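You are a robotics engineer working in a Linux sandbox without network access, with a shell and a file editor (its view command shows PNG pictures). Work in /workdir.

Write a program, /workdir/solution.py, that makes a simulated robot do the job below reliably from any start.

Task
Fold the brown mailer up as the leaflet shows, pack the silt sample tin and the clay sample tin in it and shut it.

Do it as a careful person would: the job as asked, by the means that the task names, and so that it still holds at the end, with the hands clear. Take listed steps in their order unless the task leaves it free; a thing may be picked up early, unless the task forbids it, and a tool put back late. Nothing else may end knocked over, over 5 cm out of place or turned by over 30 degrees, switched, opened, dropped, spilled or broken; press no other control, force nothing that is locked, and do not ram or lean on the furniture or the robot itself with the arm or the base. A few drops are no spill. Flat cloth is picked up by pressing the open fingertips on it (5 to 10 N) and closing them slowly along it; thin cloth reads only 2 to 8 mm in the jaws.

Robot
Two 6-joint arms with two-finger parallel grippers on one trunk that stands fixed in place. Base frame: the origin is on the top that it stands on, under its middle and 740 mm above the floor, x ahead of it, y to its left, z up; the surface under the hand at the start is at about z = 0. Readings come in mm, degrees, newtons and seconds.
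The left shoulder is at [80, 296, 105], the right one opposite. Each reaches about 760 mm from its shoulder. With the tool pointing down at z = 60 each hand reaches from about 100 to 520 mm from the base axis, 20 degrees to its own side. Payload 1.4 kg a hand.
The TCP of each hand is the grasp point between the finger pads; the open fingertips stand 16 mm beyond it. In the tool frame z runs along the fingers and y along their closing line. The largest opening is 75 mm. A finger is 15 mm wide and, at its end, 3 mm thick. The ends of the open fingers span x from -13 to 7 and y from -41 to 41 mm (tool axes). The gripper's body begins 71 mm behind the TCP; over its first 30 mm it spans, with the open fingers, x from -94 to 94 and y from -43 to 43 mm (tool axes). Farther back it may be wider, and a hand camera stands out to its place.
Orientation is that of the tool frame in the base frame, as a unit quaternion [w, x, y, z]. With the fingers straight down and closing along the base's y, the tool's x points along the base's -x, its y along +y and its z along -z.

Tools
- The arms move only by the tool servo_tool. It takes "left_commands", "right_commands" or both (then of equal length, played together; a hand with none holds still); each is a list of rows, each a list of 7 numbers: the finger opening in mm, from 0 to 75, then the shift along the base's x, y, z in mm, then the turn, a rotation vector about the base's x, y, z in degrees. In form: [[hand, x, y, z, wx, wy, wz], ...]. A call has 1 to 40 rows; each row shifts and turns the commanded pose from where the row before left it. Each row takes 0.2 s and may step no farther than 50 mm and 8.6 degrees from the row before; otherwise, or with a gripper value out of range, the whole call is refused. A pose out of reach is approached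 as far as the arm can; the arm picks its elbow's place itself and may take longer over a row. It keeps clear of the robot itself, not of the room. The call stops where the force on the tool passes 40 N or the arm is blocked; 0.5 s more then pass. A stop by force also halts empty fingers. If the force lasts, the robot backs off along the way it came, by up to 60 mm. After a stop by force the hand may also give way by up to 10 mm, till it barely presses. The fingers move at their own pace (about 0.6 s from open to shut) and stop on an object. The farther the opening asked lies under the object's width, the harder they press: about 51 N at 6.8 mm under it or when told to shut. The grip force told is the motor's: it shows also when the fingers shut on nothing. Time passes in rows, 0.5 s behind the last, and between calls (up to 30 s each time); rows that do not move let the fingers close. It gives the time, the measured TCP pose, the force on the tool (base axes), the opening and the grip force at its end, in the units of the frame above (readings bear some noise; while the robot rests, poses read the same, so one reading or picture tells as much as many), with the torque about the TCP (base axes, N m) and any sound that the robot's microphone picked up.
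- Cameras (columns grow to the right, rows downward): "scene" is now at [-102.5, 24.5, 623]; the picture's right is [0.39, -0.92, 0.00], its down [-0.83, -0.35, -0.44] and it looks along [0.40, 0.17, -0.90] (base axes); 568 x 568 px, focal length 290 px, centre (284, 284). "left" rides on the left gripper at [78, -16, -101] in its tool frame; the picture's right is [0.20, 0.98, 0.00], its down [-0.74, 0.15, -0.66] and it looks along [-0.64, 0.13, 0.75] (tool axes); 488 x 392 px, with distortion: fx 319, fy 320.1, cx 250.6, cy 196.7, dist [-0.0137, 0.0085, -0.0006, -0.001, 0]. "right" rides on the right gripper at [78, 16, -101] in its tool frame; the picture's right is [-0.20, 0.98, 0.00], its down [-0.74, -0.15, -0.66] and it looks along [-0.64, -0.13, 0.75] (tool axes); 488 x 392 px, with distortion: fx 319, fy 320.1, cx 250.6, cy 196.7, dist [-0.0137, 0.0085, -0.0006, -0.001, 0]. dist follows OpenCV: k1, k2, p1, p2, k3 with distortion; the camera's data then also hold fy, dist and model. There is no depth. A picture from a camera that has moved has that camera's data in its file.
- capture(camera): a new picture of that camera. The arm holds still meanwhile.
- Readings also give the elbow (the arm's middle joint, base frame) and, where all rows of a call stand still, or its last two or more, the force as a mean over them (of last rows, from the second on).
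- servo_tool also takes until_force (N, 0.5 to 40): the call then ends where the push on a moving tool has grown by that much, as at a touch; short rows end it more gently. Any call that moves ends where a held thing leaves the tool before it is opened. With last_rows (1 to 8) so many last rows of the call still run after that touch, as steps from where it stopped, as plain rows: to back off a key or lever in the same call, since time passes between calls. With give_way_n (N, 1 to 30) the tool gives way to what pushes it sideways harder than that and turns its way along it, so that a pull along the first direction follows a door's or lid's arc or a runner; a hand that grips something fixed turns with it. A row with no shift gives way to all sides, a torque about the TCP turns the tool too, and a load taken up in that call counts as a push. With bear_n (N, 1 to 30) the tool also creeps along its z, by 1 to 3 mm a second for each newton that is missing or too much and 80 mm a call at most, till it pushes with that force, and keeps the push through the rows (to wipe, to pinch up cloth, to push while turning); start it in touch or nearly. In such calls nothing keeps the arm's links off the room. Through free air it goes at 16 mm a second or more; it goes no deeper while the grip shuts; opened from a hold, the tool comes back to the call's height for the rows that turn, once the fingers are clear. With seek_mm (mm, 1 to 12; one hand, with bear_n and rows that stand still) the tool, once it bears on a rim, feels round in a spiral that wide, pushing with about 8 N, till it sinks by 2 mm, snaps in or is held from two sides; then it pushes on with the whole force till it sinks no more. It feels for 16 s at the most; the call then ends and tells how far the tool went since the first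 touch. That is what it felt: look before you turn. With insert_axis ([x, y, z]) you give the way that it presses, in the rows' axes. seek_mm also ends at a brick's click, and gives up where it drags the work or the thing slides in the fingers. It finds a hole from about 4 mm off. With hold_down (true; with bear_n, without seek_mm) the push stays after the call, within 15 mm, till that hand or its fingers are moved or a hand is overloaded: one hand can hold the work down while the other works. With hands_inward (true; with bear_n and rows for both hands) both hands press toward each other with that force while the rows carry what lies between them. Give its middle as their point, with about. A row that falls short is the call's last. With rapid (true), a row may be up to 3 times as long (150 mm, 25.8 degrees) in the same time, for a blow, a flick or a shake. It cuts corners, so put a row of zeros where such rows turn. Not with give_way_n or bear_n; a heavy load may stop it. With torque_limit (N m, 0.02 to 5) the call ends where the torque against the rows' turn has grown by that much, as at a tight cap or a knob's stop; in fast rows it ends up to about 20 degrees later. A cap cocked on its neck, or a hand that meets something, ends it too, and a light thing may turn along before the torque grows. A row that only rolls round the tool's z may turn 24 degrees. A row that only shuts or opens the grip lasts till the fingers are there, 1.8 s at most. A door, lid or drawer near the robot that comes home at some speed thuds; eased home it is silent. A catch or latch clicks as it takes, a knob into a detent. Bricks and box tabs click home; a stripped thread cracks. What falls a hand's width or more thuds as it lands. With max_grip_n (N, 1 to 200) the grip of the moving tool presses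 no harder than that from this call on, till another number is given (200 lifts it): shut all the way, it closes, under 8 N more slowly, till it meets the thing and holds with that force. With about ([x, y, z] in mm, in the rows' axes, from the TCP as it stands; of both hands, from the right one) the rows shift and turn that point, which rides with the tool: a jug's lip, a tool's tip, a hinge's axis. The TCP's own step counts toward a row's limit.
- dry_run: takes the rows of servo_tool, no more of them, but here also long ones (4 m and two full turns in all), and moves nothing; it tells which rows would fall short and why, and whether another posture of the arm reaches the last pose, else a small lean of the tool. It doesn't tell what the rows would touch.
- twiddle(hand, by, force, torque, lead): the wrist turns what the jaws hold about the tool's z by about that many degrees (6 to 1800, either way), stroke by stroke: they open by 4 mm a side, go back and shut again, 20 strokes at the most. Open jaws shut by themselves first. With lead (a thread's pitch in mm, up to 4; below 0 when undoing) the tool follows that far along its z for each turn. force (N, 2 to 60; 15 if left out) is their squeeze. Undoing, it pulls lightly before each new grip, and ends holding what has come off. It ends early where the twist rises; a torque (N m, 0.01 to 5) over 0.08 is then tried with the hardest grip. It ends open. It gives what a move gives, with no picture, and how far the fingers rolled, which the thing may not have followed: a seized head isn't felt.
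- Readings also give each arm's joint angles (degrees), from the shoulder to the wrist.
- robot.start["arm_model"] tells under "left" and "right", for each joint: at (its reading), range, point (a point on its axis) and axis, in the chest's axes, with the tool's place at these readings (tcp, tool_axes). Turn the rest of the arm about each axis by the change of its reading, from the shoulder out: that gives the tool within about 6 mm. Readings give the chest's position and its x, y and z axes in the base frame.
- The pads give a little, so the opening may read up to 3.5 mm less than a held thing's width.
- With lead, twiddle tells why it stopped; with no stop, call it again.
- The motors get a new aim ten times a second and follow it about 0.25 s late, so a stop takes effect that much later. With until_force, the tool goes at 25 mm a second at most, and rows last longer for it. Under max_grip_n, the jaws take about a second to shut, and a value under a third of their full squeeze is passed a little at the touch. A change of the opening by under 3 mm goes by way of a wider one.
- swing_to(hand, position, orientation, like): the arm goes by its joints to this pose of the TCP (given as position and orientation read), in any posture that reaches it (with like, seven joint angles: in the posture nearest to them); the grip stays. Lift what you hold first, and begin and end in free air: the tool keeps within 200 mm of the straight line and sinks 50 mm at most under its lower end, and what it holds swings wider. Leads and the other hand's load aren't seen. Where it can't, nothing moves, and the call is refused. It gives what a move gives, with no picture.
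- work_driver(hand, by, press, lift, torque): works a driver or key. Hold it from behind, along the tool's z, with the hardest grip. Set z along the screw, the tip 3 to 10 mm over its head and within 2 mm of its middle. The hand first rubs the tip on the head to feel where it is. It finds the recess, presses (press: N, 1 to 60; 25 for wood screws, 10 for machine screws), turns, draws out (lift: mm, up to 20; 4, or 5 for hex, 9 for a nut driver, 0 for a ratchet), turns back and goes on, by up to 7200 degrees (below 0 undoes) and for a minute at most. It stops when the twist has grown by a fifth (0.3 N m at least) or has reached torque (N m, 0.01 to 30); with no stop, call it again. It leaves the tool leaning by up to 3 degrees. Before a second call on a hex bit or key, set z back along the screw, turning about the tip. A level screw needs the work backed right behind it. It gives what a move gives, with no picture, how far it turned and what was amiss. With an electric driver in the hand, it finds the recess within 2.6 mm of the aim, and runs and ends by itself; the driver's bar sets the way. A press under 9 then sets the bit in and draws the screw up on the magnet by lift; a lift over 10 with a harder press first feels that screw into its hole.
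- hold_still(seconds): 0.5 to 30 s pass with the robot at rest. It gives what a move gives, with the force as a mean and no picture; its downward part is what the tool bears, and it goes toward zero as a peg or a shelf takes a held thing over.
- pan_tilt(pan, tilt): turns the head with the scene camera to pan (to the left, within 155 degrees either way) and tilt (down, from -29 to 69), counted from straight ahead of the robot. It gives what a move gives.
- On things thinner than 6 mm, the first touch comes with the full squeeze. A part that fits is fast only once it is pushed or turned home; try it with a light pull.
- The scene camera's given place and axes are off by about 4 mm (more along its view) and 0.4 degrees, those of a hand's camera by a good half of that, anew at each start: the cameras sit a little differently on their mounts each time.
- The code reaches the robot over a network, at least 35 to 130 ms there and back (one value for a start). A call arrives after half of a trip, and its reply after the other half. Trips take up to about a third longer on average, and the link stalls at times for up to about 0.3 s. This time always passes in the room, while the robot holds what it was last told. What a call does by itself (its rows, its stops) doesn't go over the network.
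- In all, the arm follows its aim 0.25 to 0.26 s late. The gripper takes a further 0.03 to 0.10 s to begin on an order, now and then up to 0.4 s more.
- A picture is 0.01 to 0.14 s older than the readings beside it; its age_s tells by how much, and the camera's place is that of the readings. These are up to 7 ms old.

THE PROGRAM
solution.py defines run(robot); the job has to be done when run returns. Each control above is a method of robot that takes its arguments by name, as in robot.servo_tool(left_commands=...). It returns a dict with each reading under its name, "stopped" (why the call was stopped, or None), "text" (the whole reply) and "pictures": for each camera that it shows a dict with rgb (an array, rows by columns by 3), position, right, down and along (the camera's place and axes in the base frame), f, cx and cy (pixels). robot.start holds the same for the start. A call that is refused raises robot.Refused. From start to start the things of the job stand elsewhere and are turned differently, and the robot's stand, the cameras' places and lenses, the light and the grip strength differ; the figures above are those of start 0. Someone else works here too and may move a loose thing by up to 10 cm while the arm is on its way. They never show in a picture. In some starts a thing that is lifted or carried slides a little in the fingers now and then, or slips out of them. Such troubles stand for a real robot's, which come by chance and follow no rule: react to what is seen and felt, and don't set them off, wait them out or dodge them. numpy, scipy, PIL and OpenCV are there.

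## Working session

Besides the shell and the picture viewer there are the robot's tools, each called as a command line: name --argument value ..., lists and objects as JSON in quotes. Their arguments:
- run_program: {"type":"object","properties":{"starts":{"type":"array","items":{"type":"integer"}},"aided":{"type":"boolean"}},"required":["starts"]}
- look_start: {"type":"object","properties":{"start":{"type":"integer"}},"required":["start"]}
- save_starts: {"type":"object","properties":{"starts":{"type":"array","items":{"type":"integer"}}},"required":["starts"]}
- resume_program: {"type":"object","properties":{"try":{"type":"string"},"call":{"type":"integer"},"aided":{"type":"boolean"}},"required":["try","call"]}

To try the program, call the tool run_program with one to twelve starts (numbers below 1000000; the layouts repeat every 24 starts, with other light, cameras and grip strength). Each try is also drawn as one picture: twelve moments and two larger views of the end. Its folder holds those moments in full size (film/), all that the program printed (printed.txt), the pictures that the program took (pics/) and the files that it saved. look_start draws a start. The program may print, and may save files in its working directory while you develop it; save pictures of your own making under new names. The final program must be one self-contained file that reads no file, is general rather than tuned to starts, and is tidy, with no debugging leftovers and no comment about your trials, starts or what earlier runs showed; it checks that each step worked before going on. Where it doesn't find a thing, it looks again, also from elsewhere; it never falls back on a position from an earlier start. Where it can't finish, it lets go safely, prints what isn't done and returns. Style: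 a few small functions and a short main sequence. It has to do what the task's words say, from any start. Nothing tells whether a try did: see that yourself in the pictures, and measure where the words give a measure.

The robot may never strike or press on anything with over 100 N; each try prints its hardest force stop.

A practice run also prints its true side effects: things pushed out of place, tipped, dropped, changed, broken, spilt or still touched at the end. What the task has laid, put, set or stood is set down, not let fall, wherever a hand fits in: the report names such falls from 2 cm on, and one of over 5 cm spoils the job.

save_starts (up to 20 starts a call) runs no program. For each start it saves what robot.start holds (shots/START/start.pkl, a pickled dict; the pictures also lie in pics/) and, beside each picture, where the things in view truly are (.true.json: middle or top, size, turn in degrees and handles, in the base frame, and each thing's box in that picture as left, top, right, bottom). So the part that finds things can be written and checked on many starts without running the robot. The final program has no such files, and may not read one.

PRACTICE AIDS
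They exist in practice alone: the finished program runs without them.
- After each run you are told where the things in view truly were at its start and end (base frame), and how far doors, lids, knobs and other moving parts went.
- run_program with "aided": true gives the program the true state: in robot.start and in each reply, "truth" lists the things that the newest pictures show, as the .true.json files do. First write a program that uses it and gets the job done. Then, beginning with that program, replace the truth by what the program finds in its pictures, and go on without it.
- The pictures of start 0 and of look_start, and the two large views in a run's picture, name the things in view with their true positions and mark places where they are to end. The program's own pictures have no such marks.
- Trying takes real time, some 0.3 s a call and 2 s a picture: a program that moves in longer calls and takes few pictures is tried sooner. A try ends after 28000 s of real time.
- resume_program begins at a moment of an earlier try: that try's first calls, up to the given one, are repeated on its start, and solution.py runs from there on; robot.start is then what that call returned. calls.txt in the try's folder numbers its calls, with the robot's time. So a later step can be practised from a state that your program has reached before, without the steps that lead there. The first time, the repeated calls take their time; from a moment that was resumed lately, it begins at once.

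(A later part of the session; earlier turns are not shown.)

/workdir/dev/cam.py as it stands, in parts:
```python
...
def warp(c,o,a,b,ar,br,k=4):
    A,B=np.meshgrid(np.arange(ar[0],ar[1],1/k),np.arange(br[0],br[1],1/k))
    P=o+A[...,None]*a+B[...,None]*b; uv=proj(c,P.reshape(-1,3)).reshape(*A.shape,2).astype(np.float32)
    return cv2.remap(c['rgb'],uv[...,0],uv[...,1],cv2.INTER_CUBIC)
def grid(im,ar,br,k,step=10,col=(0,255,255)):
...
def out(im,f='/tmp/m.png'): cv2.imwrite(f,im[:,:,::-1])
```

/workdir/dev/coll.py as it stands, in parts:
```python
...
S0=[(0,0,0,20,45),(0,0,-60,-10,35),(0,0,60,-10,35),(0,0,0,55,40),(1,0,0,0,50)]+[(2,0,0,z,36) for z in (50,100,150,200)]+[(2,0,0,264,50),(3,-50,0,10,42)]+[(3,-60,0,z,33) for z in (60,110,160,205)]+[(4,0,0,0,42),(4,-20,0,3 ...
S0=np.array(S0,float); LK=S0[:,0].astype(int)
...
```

View /tmp/a.png

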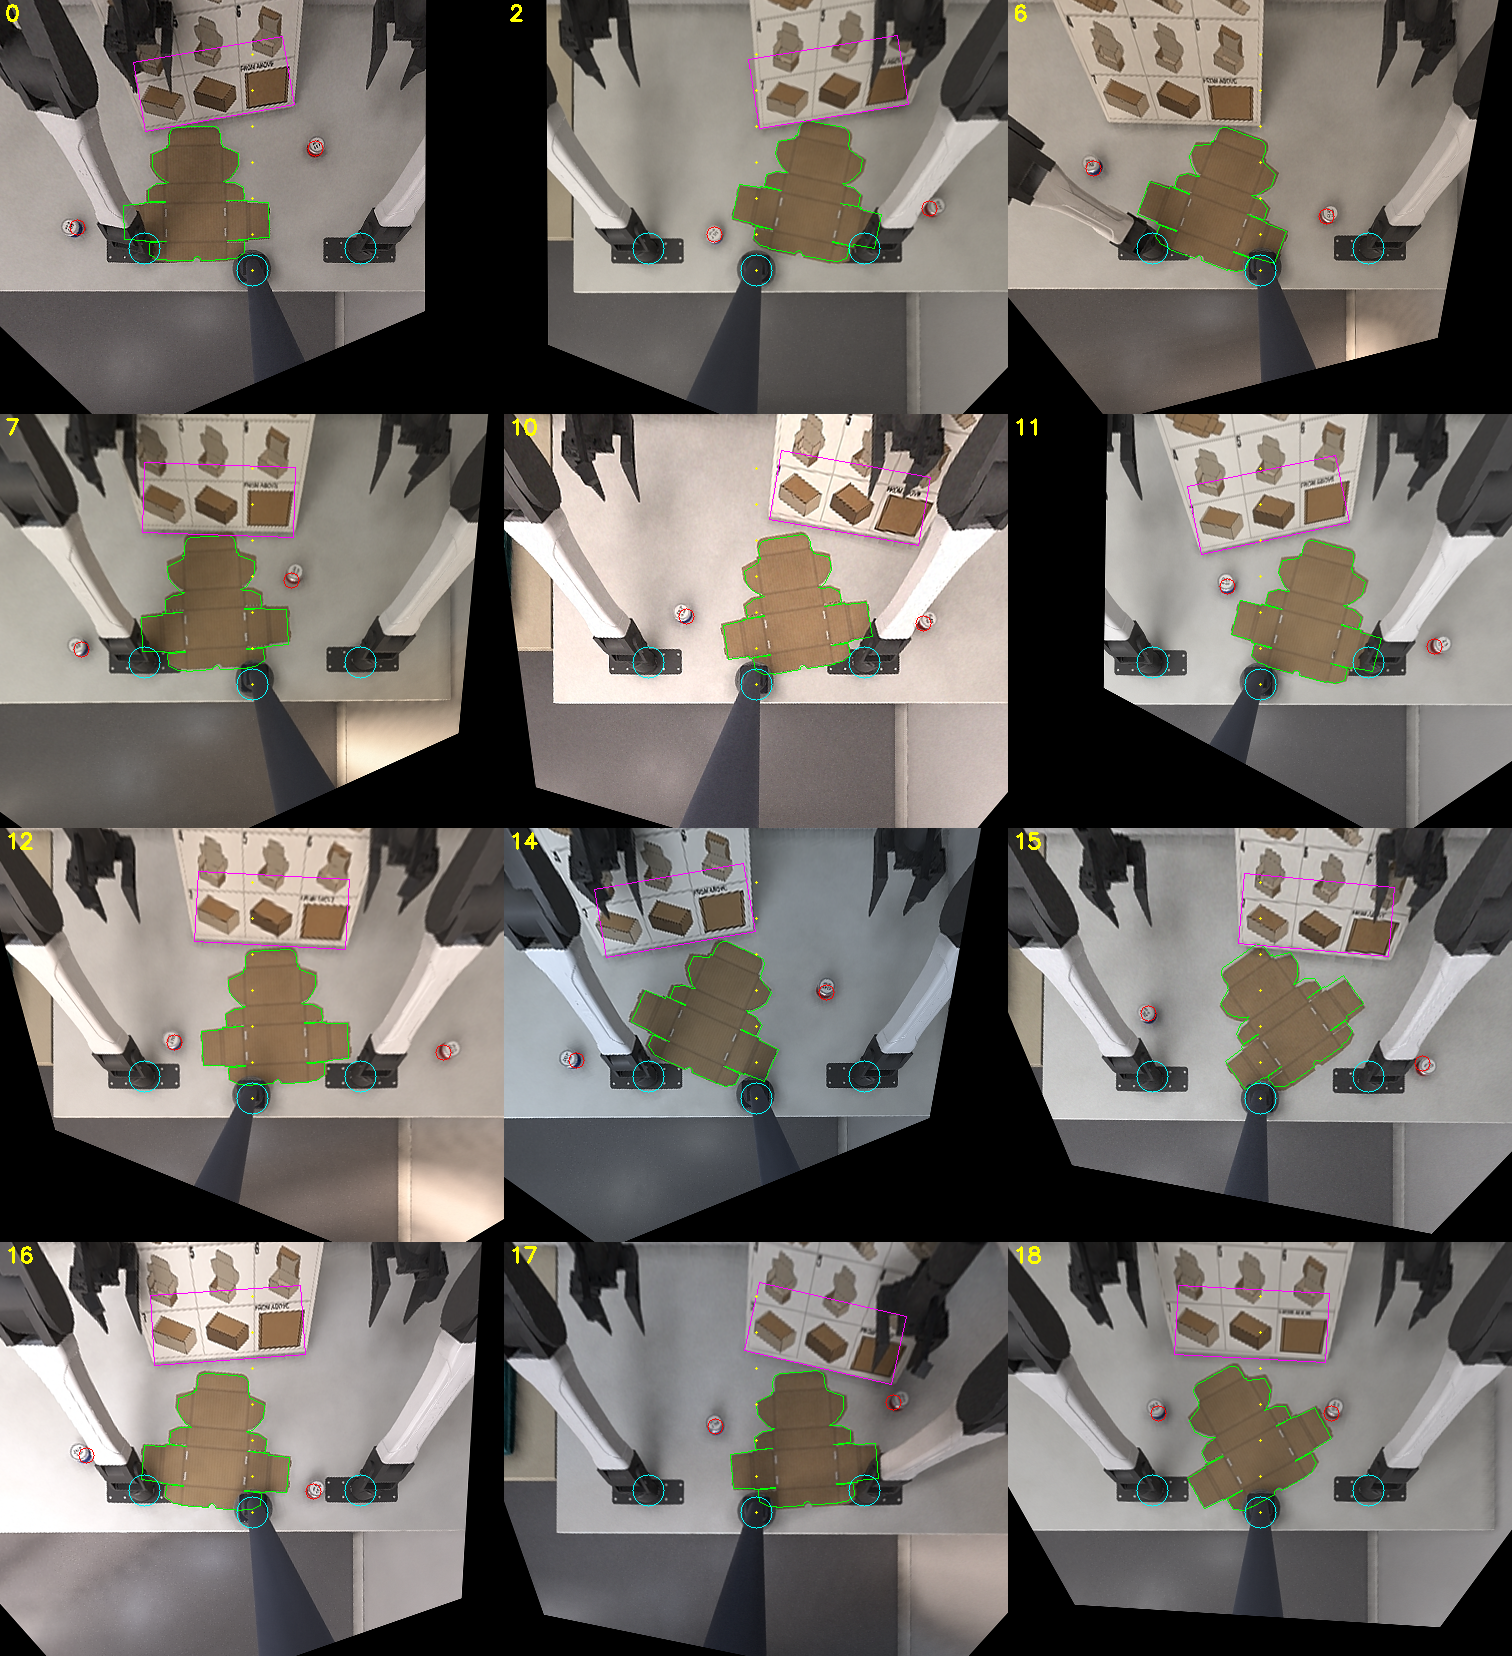

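View /tmp/b.png

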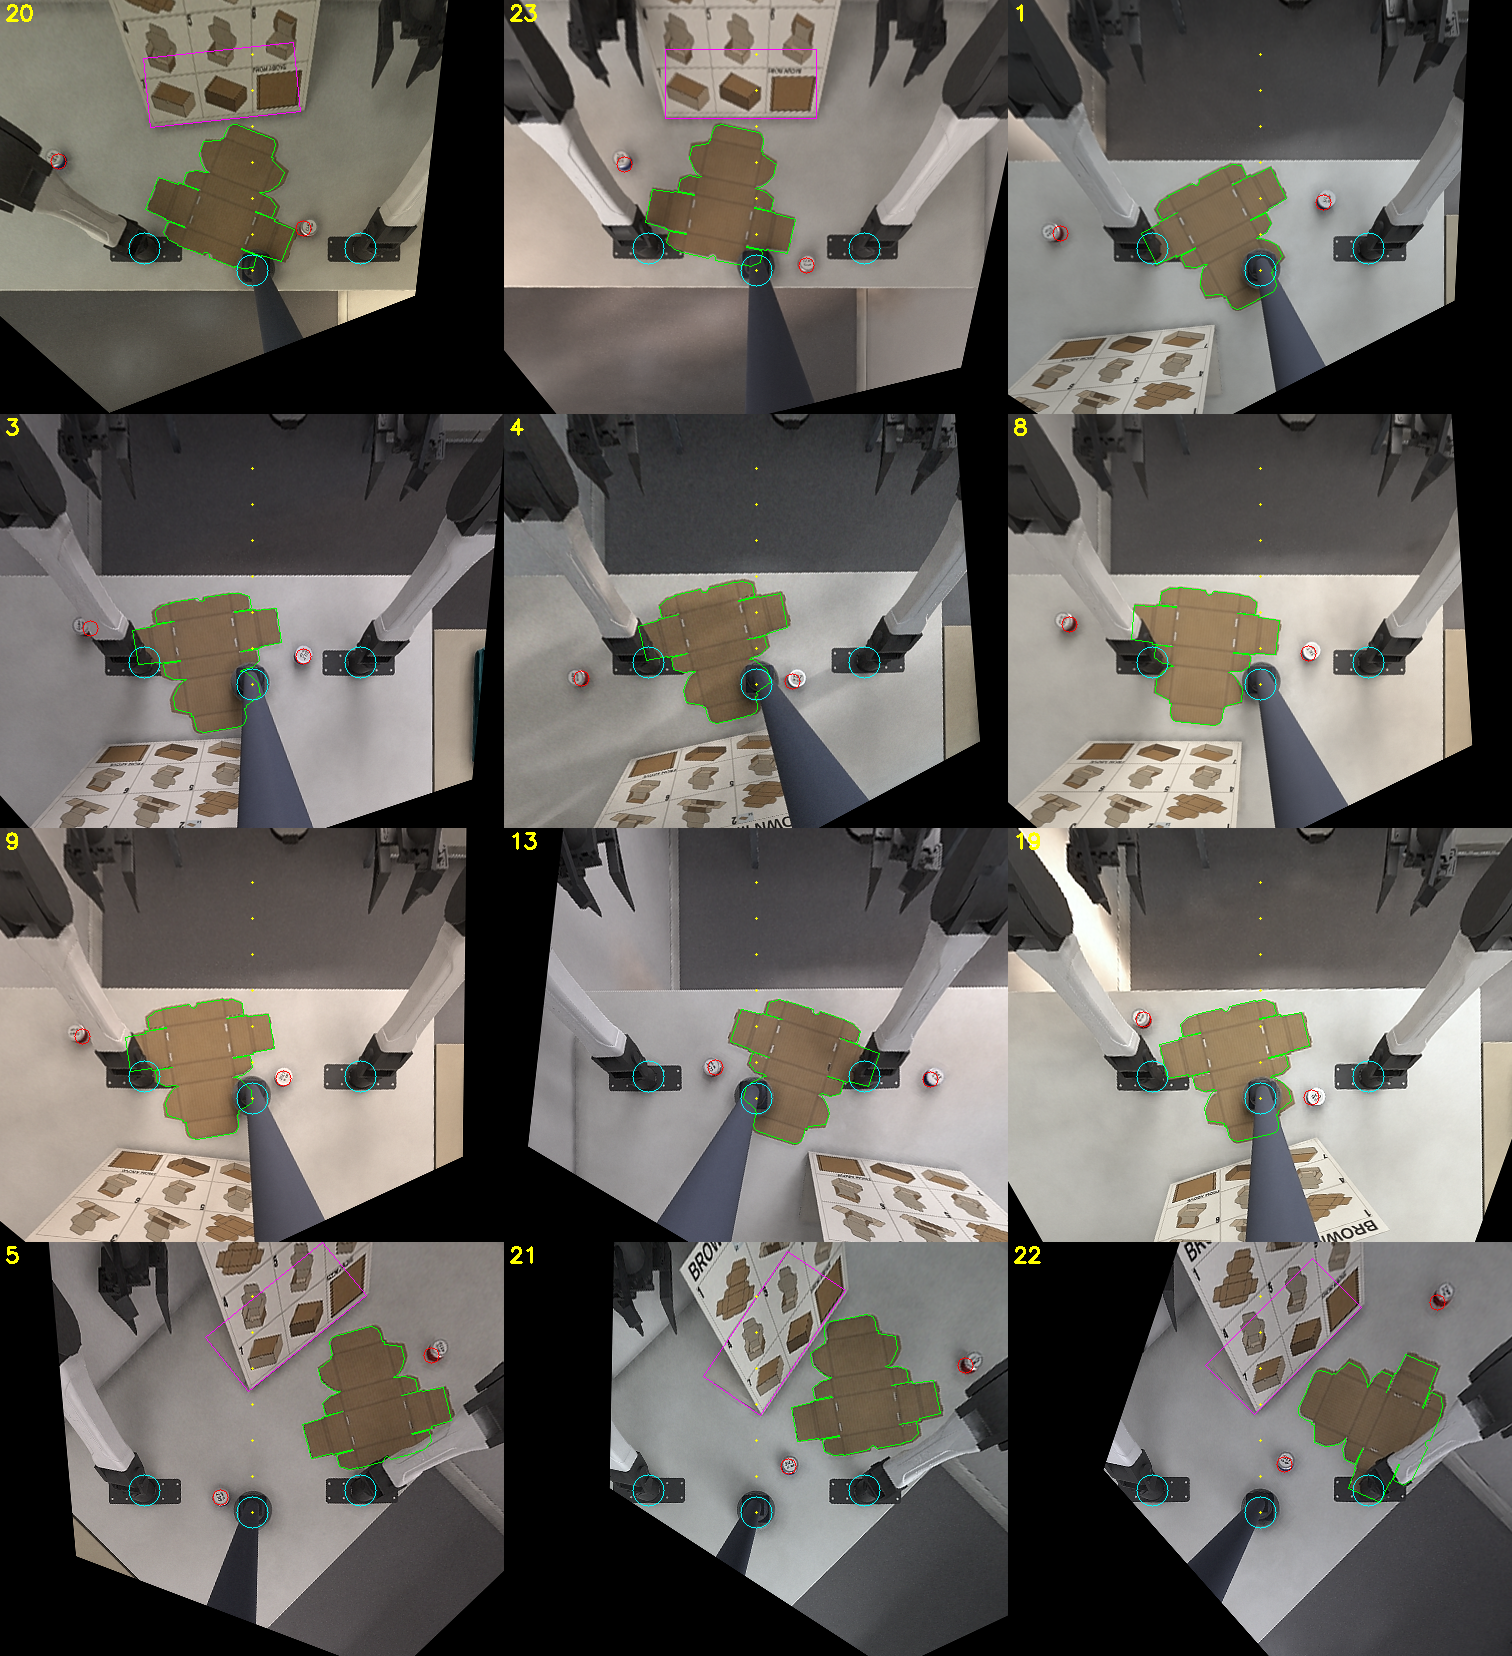

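```bash
cd /workdir/dev; python3 - <<'E'
from coll import *
import json
for a,b in zip(S0,SF): print(a.astype(int).tolist(), b.round().astype(int).tolist())
print(MF.round().astype(int).tolist())
for st in range(24):
    s=pickle.load(open(f'/workdir/shots/{st}/start.pkl','rb')); T={t['name']:t for t in json.load(open(f'/workdir/shots/{st}/pics/000_scene.true.json'))['things']}
    e=[np.linalg.norm(fk(h,six(s[h+'_joint angles']))[0]-s[h+'_position']) for h in H]
    print(st,np.round(e,1),T['brown mailer']['centre'],*[np.round(s[h+'_position']) for h in H],[np.round(t['centre'][:2]).astype(int).tolist() for n,t in T.items() if 'tin' in n])
print(s.keys()); print({k:v for k,v in s['pictures']['left'].items() if k!='rgb'})
E
cat ../runs/028_start18/printed.txt | cut -c1-150 | head -20
```

```text
[0, 0, 0, 20, 45] [-5, 0, 21, 39]
[0, 0, -60, -10, 35] [-7, -65, 27, 51]
[0, 0, 60, -10, 35] [8, 74, -15, 27]
[0, 0, 0, 55, 40] [1, 1, 54, 42]
[1, 0, 0, 0, 50] [-8, 0, -6, 59]
[2, 0, 0, 50, 36] [-3, 3, 43, 49]
[2, 0, 0, 100, 36] [1, -5, 97, 37]
[2, 0, 0, 150, 36] [0, 0, 150, 36]
[2, 0, 0, 200, 36] [0, 0, 200, 36]
[2, 0, 0, 264, 50] [0, 0, 264, 50]
[3, -50, 0, 10, 42] [-50, 0, 10, 42]
[3, -60, 0, 60, 33] [-60, 0, 60, 33]
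[3, -60, 0, 110, 33] [-60, 0, 110, 33]
[3, -60, 0, 160, 33] [-53, -2, 154, 35]
[3, -60, 0, 205, 33] [-60, 0, 205, 33]
[4, 0, 0, 0, 42] [1, 1, 3, 50]
[4, -20, 0, 35, 35] [-21, 4, 38, 38]
[4, -65, 0, 73, 35] [-64, 4, 69, 40]
[4, -40, 0, 73, 35] [-40, 2, 71, 29]
[5, 0, 0, 0, 35] [-1, -1, -11, 31]
[5, 0, 0, 35, 32] [-5, -4, 18, 28]
[6, -44, 0, -100, 33] [-51, 2, -119, 10]
[6, -75, 20, -68, 24] [-99, 24, -68, 3]
[6, -75, -20, -68, 24] [-88, -26, -72, 12]
[6, -15, 20, -68, 24] [-15, 33, -77, 12]
[6, -15, -20, -68, 24] [-12, -37, -78, 6]
[6, -45, 0, -45, 22] [-49, 1, -42, -1]
[6, -15, 0, -38, 22] [-11, -21, -49, 9]
[6, -12, 0, -12, 15] [-6, 5, -10, 0]
[6, 0, 0, 8, 8] [1, -1, 15, 6]
[6, 86, -18, -110, 22] [84, -17, -108, 14]
[6, 45, -12, -108, 10] [39, -9, -105, 4]
[6, 10, -8, -108, 10] [19, -12, -120, 3]
[[-9, -3, 28, 56], [-14, 0, 70, 27], [-14, 2, 84, 41], [-25, 2, 137, 29], [-40, -4, 189, 28], [-53, -6, 226, 20], [-60, -5, 265, 21], [-69, 1, 307, 20], [-76, 1, 351, 21], [-82, 2, 390, 23], [-86, 0, 430, 27], [-94, 0, 470, 27], [-102, 0, 510, 27], [-110, 0, 550, 27], [-118, 0, 590, 27]]
0 [0.6 0.5] [136.0, 154.0, 2.0] [390. 219. 132.] [ 399. -297.  131.] [[117, 486], [338, -176]]
1 [0.5 0.2] [149.0, 128.0, 2.0] [399. 298. 134.] [ 399. -298.  131.] [[187, -176], [101, 555]]
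2 [0.4 0.3] [149.0, -141.0, 2.0] [398. 297. 132.] [ 397. -298.  131.] [[100, 114], [172, -481]]
3 [0.5 0.6] [132.0, 124.0, 2.0] [399. 297. 133.] [ 397. -297.  132.] [[77, -143], [155, 450]]
4 [0.6 0.5] [158.0, 119.0, 2.0] [399. 297. 132.] [ 399. -298.  131.] [[8, -101], [16, 486]]
5 [0.5 0.2] [248.0, -348.0, 2.0] [389. 219. 132.] [ 158. -539.  131.] [[40, 87], [434, -499]]
6 [0.6 0.3] [131.0, 134.0, 2.0] [158. 539. 132.] [ 399. -298.  131.] [[282, 462], [148, -184]]
7 [0.2 0.2] [148.0, 104.0, 2.0] [399. 297. 132.] [ 399. -298.  131.] [[97, 475], [288, -111]]
8 [0.3 0.6] [150.0, 152.0, 2.0] [397. 298. 134.] [ 400. -298.  131.] [[86, -136], [164, 529]]
9 [0.3 0.2] [153.0, 145.0, 2.0] [399. 297. 132.] [ 399. -298.  131.] [[54, -87], [170, 471]]
10 [0.6 0.5] [148.0, -116.0, 2.0] [399. 298. 122.] [ 398. -298.  131.] [[187, 193], [168, -466]]
11 [0.4 0.4] [132.0, -129.0, 2.0] [399. 297. 131.] [ 398. -298.  131.] [[270, 89], [105, -484]]
12 [0.3 0.5] [148.0, -65.0, 2.0] [399. 297. 114.] [ 399. -297.  131.] [[154, 216], [126, -531]]
13 [0.5 0.2] [139.0, -136.0, 2.0] [397. 297. 133.] [ 399. -298.  131.] [[51, -484], [84, 113]]
14 [0.5 0.6] [173.0, 141.0, 2.0] [399. 297. 126.] [ 400. -298.  130.] [[103, 499], [294, -195]]
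15 [0.5 0.4] [182.0, -96.0, 2.0] [400. 298. 112.] [ 399. -298.  131.] [[234, 309], [96, -450]]
16 [0.5 0.5] [120.0, 101.0, 2.0] [400. 297. 113.] [ 400. -297.  131.] [[156, 460], [58, -170]]
17 [0.6 0.6] [127.0, -135.0, 2.0] [400. 297. 119.] [ 306. -298.  131.] [[238, 113], [303, -383]]
18 [0.5 0.5] [149.0, 2.0, 2.0] [397. 297. 133.] [ 398. -298.  131.] [[273, 283], [274, -199]]
19 [0.3 0.3] [146.0, 71.0, 2.0] [396. 297. 137.] [ 397. -298.  130.] [[2, -144], [217, 324]]
20 [0.2 0.7] [140.0, 89.0, 2.0] [158. 539. 136.] [ 399. -297.  131.] [[301, 538], [114, -144]]
21 [0.6 0.7] [281.0, -305.0, 2.0] [388. 219. 132.] [ 158. -538.  131.] [[126, -89], [408, -582]]
22 [0.5 0.8] [232.0, -369.0, 2.0] [390. 219. 132.] [ 159. -539.  131.] [[132, -67], [582, -493]]
23 [0.7 0.2] [136.0, 99.0, 2.0] [396. 297. 132.] [ 398. -297.  131.] [[292, 365], [12, -140]]
dict_keys(['stopped', 'text', 'clock', 'left_position', 'left_orientation', 'left_wrist_force', 'left_ft_torque', 'left_finger_gap', 'left_grip_force', 'left_joint angles', 'left_elbow', 'right_position', 'right_orientation', 'right_wrist_force', 'right_ft_torque', 'right_finger_gap', 'right_grip_force', 'right_joint angles', 'right_elbow', 'chest position', 'chest axes', 'head pan, tilt', 'pictures', 'arm_model'])
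{'position': array([318.9, 282.1, 233.4]), 'right': array([-0.2,  1. , -0. ]), 'down': array([0.7, 0.2, 0.7]), 'along': array([ 0.6,  0.1, -0.8]), 'f': 319.0, 'cx': 250.6, 'cy': 196.7, 'fy': 320.1, 'dist': array([-0.,  0., -0., -0.,  0.]), 'model': 'radial', 'age_s': 0.025}
(25.0, (0, 90))
4 land 1.0 r [181.7  60.4   0. ] F [  0.5   7.2 -16.9]  bw=-0 l=-0 tf=-0 @149,2,2 -61 t0
5  r [155.6 -40.2   1.3] F [-0.2 -4.2 -5. ]  bw=0 l=0 tf=-0 @111,14,2 -81 t0
  wanted [158.4 -50.1   0. ]
  expected [110.8  12.5 -83.8]
   @110,15,2 -81 t0
(25.0, (0, 30))
10 land 5.7 r [ 0.8 52.5  4.7] F [ -4.8   5.7 -17.8]  bw=0 l=0 @110,15,2 -81 t0
11  r [10.4 29.7  4.4] F [ 4.  -7.1 -5.8]  bw=0 l=-0 @97,7,2 -81 t0
  wanted [11.7 29.9  5.7]
   @96,6,2 -81 t0
   ! 15 None ['left hand out of reach, approached as far as the arm can: row 6 (row 6: the arm would meet the other arm; short by 11.0 mm and 5.0 degr
Traceback (most recent call last):
  File "/workdir/dev/lib.py", line 84, in run
    try: f(b)
         ~^^^
```

```bash
cd /workdir/dev; python3 - <<'E'
from flat import *
ims=[]
for st in (18,12,23,22):
    s=pickle.load(open(f'/workdir/shots/{st}/start.pkl','rb')); c=s['pictures']['scene']; T={t['name']:t for t in json.load(open(f'/workdir/shots/{st}/pics/000_scene.true.json'))['things']}
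    t=T['mailer leaflet']; print(t)
    R=rot(Z,t['yaw']); o=np.array([*t['centre'][:2],0]); n=R[:,1]*np.sign(R[:,1]@o); a=np.cross(n,Z)
    up=n*np.sin(np.radians(20))+Z*np.cos(np.radians(20))
    im=warp(c,o-n*96.5,a,-up,(-240,240),(-310,20),1.5); ims.append(grid(im,(-240,240),(-310,20),1.5,20))
out(np.vstack([np.hstack(ims[:2]),np.hstack(ims[2:])]))
E
ls ../runs/005_start18/pics | wc -l; ls ../runs/005_start42/pics | wc -l;  ls ../runs/006_start18/pics | wc -l; ls ../runs/011_start1/pics | wc -l; python3 mont.py -r 006 -c 5 -s .6 -o /tmp/a.png
```

```text
{'name': 'mailer leaflet', 'centre': [522.0, 22.0, 133.0], 'size': [420.0, 193.0, 265.0], 'yaw': -93.0, 'tilt': 0, 'foot_top_z': [0.0, 265.0], 'box': [187, 154, 337, 256]}
{'name': 'mailer leaflet', 'centre': [521.0, -55.0, 133.0], 'size': [420.0, 193.0, 265.0], 'yaw': -93.0, 'tilt': 0, 'foot_top_z': [0.0, 265.0], 'box': [140, 172, 291, 287]}
{'name': 'mailer leaflet', 'centre': [517.0, 41.0, 133.0], 'size': [420.0, 193.0, 265.0], 'yaw': -90.0, 'tilt': 0, 'foot_top_z': [0.0, 265.0], 'box': [252, 89, 423, 229]}
{'name': 'mailer leaflet', 'centre': [487.0, -66.0, 133.0], 'size': [420.0, 193.0, 265.0], 'yaw': -45.0, 'tilt': 0, 'foot_top_z': [0.0, 265.0], 'box': [0, 143, 180, 340]}
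98
98
12
6
/workdir/runs/006_start18 3
```

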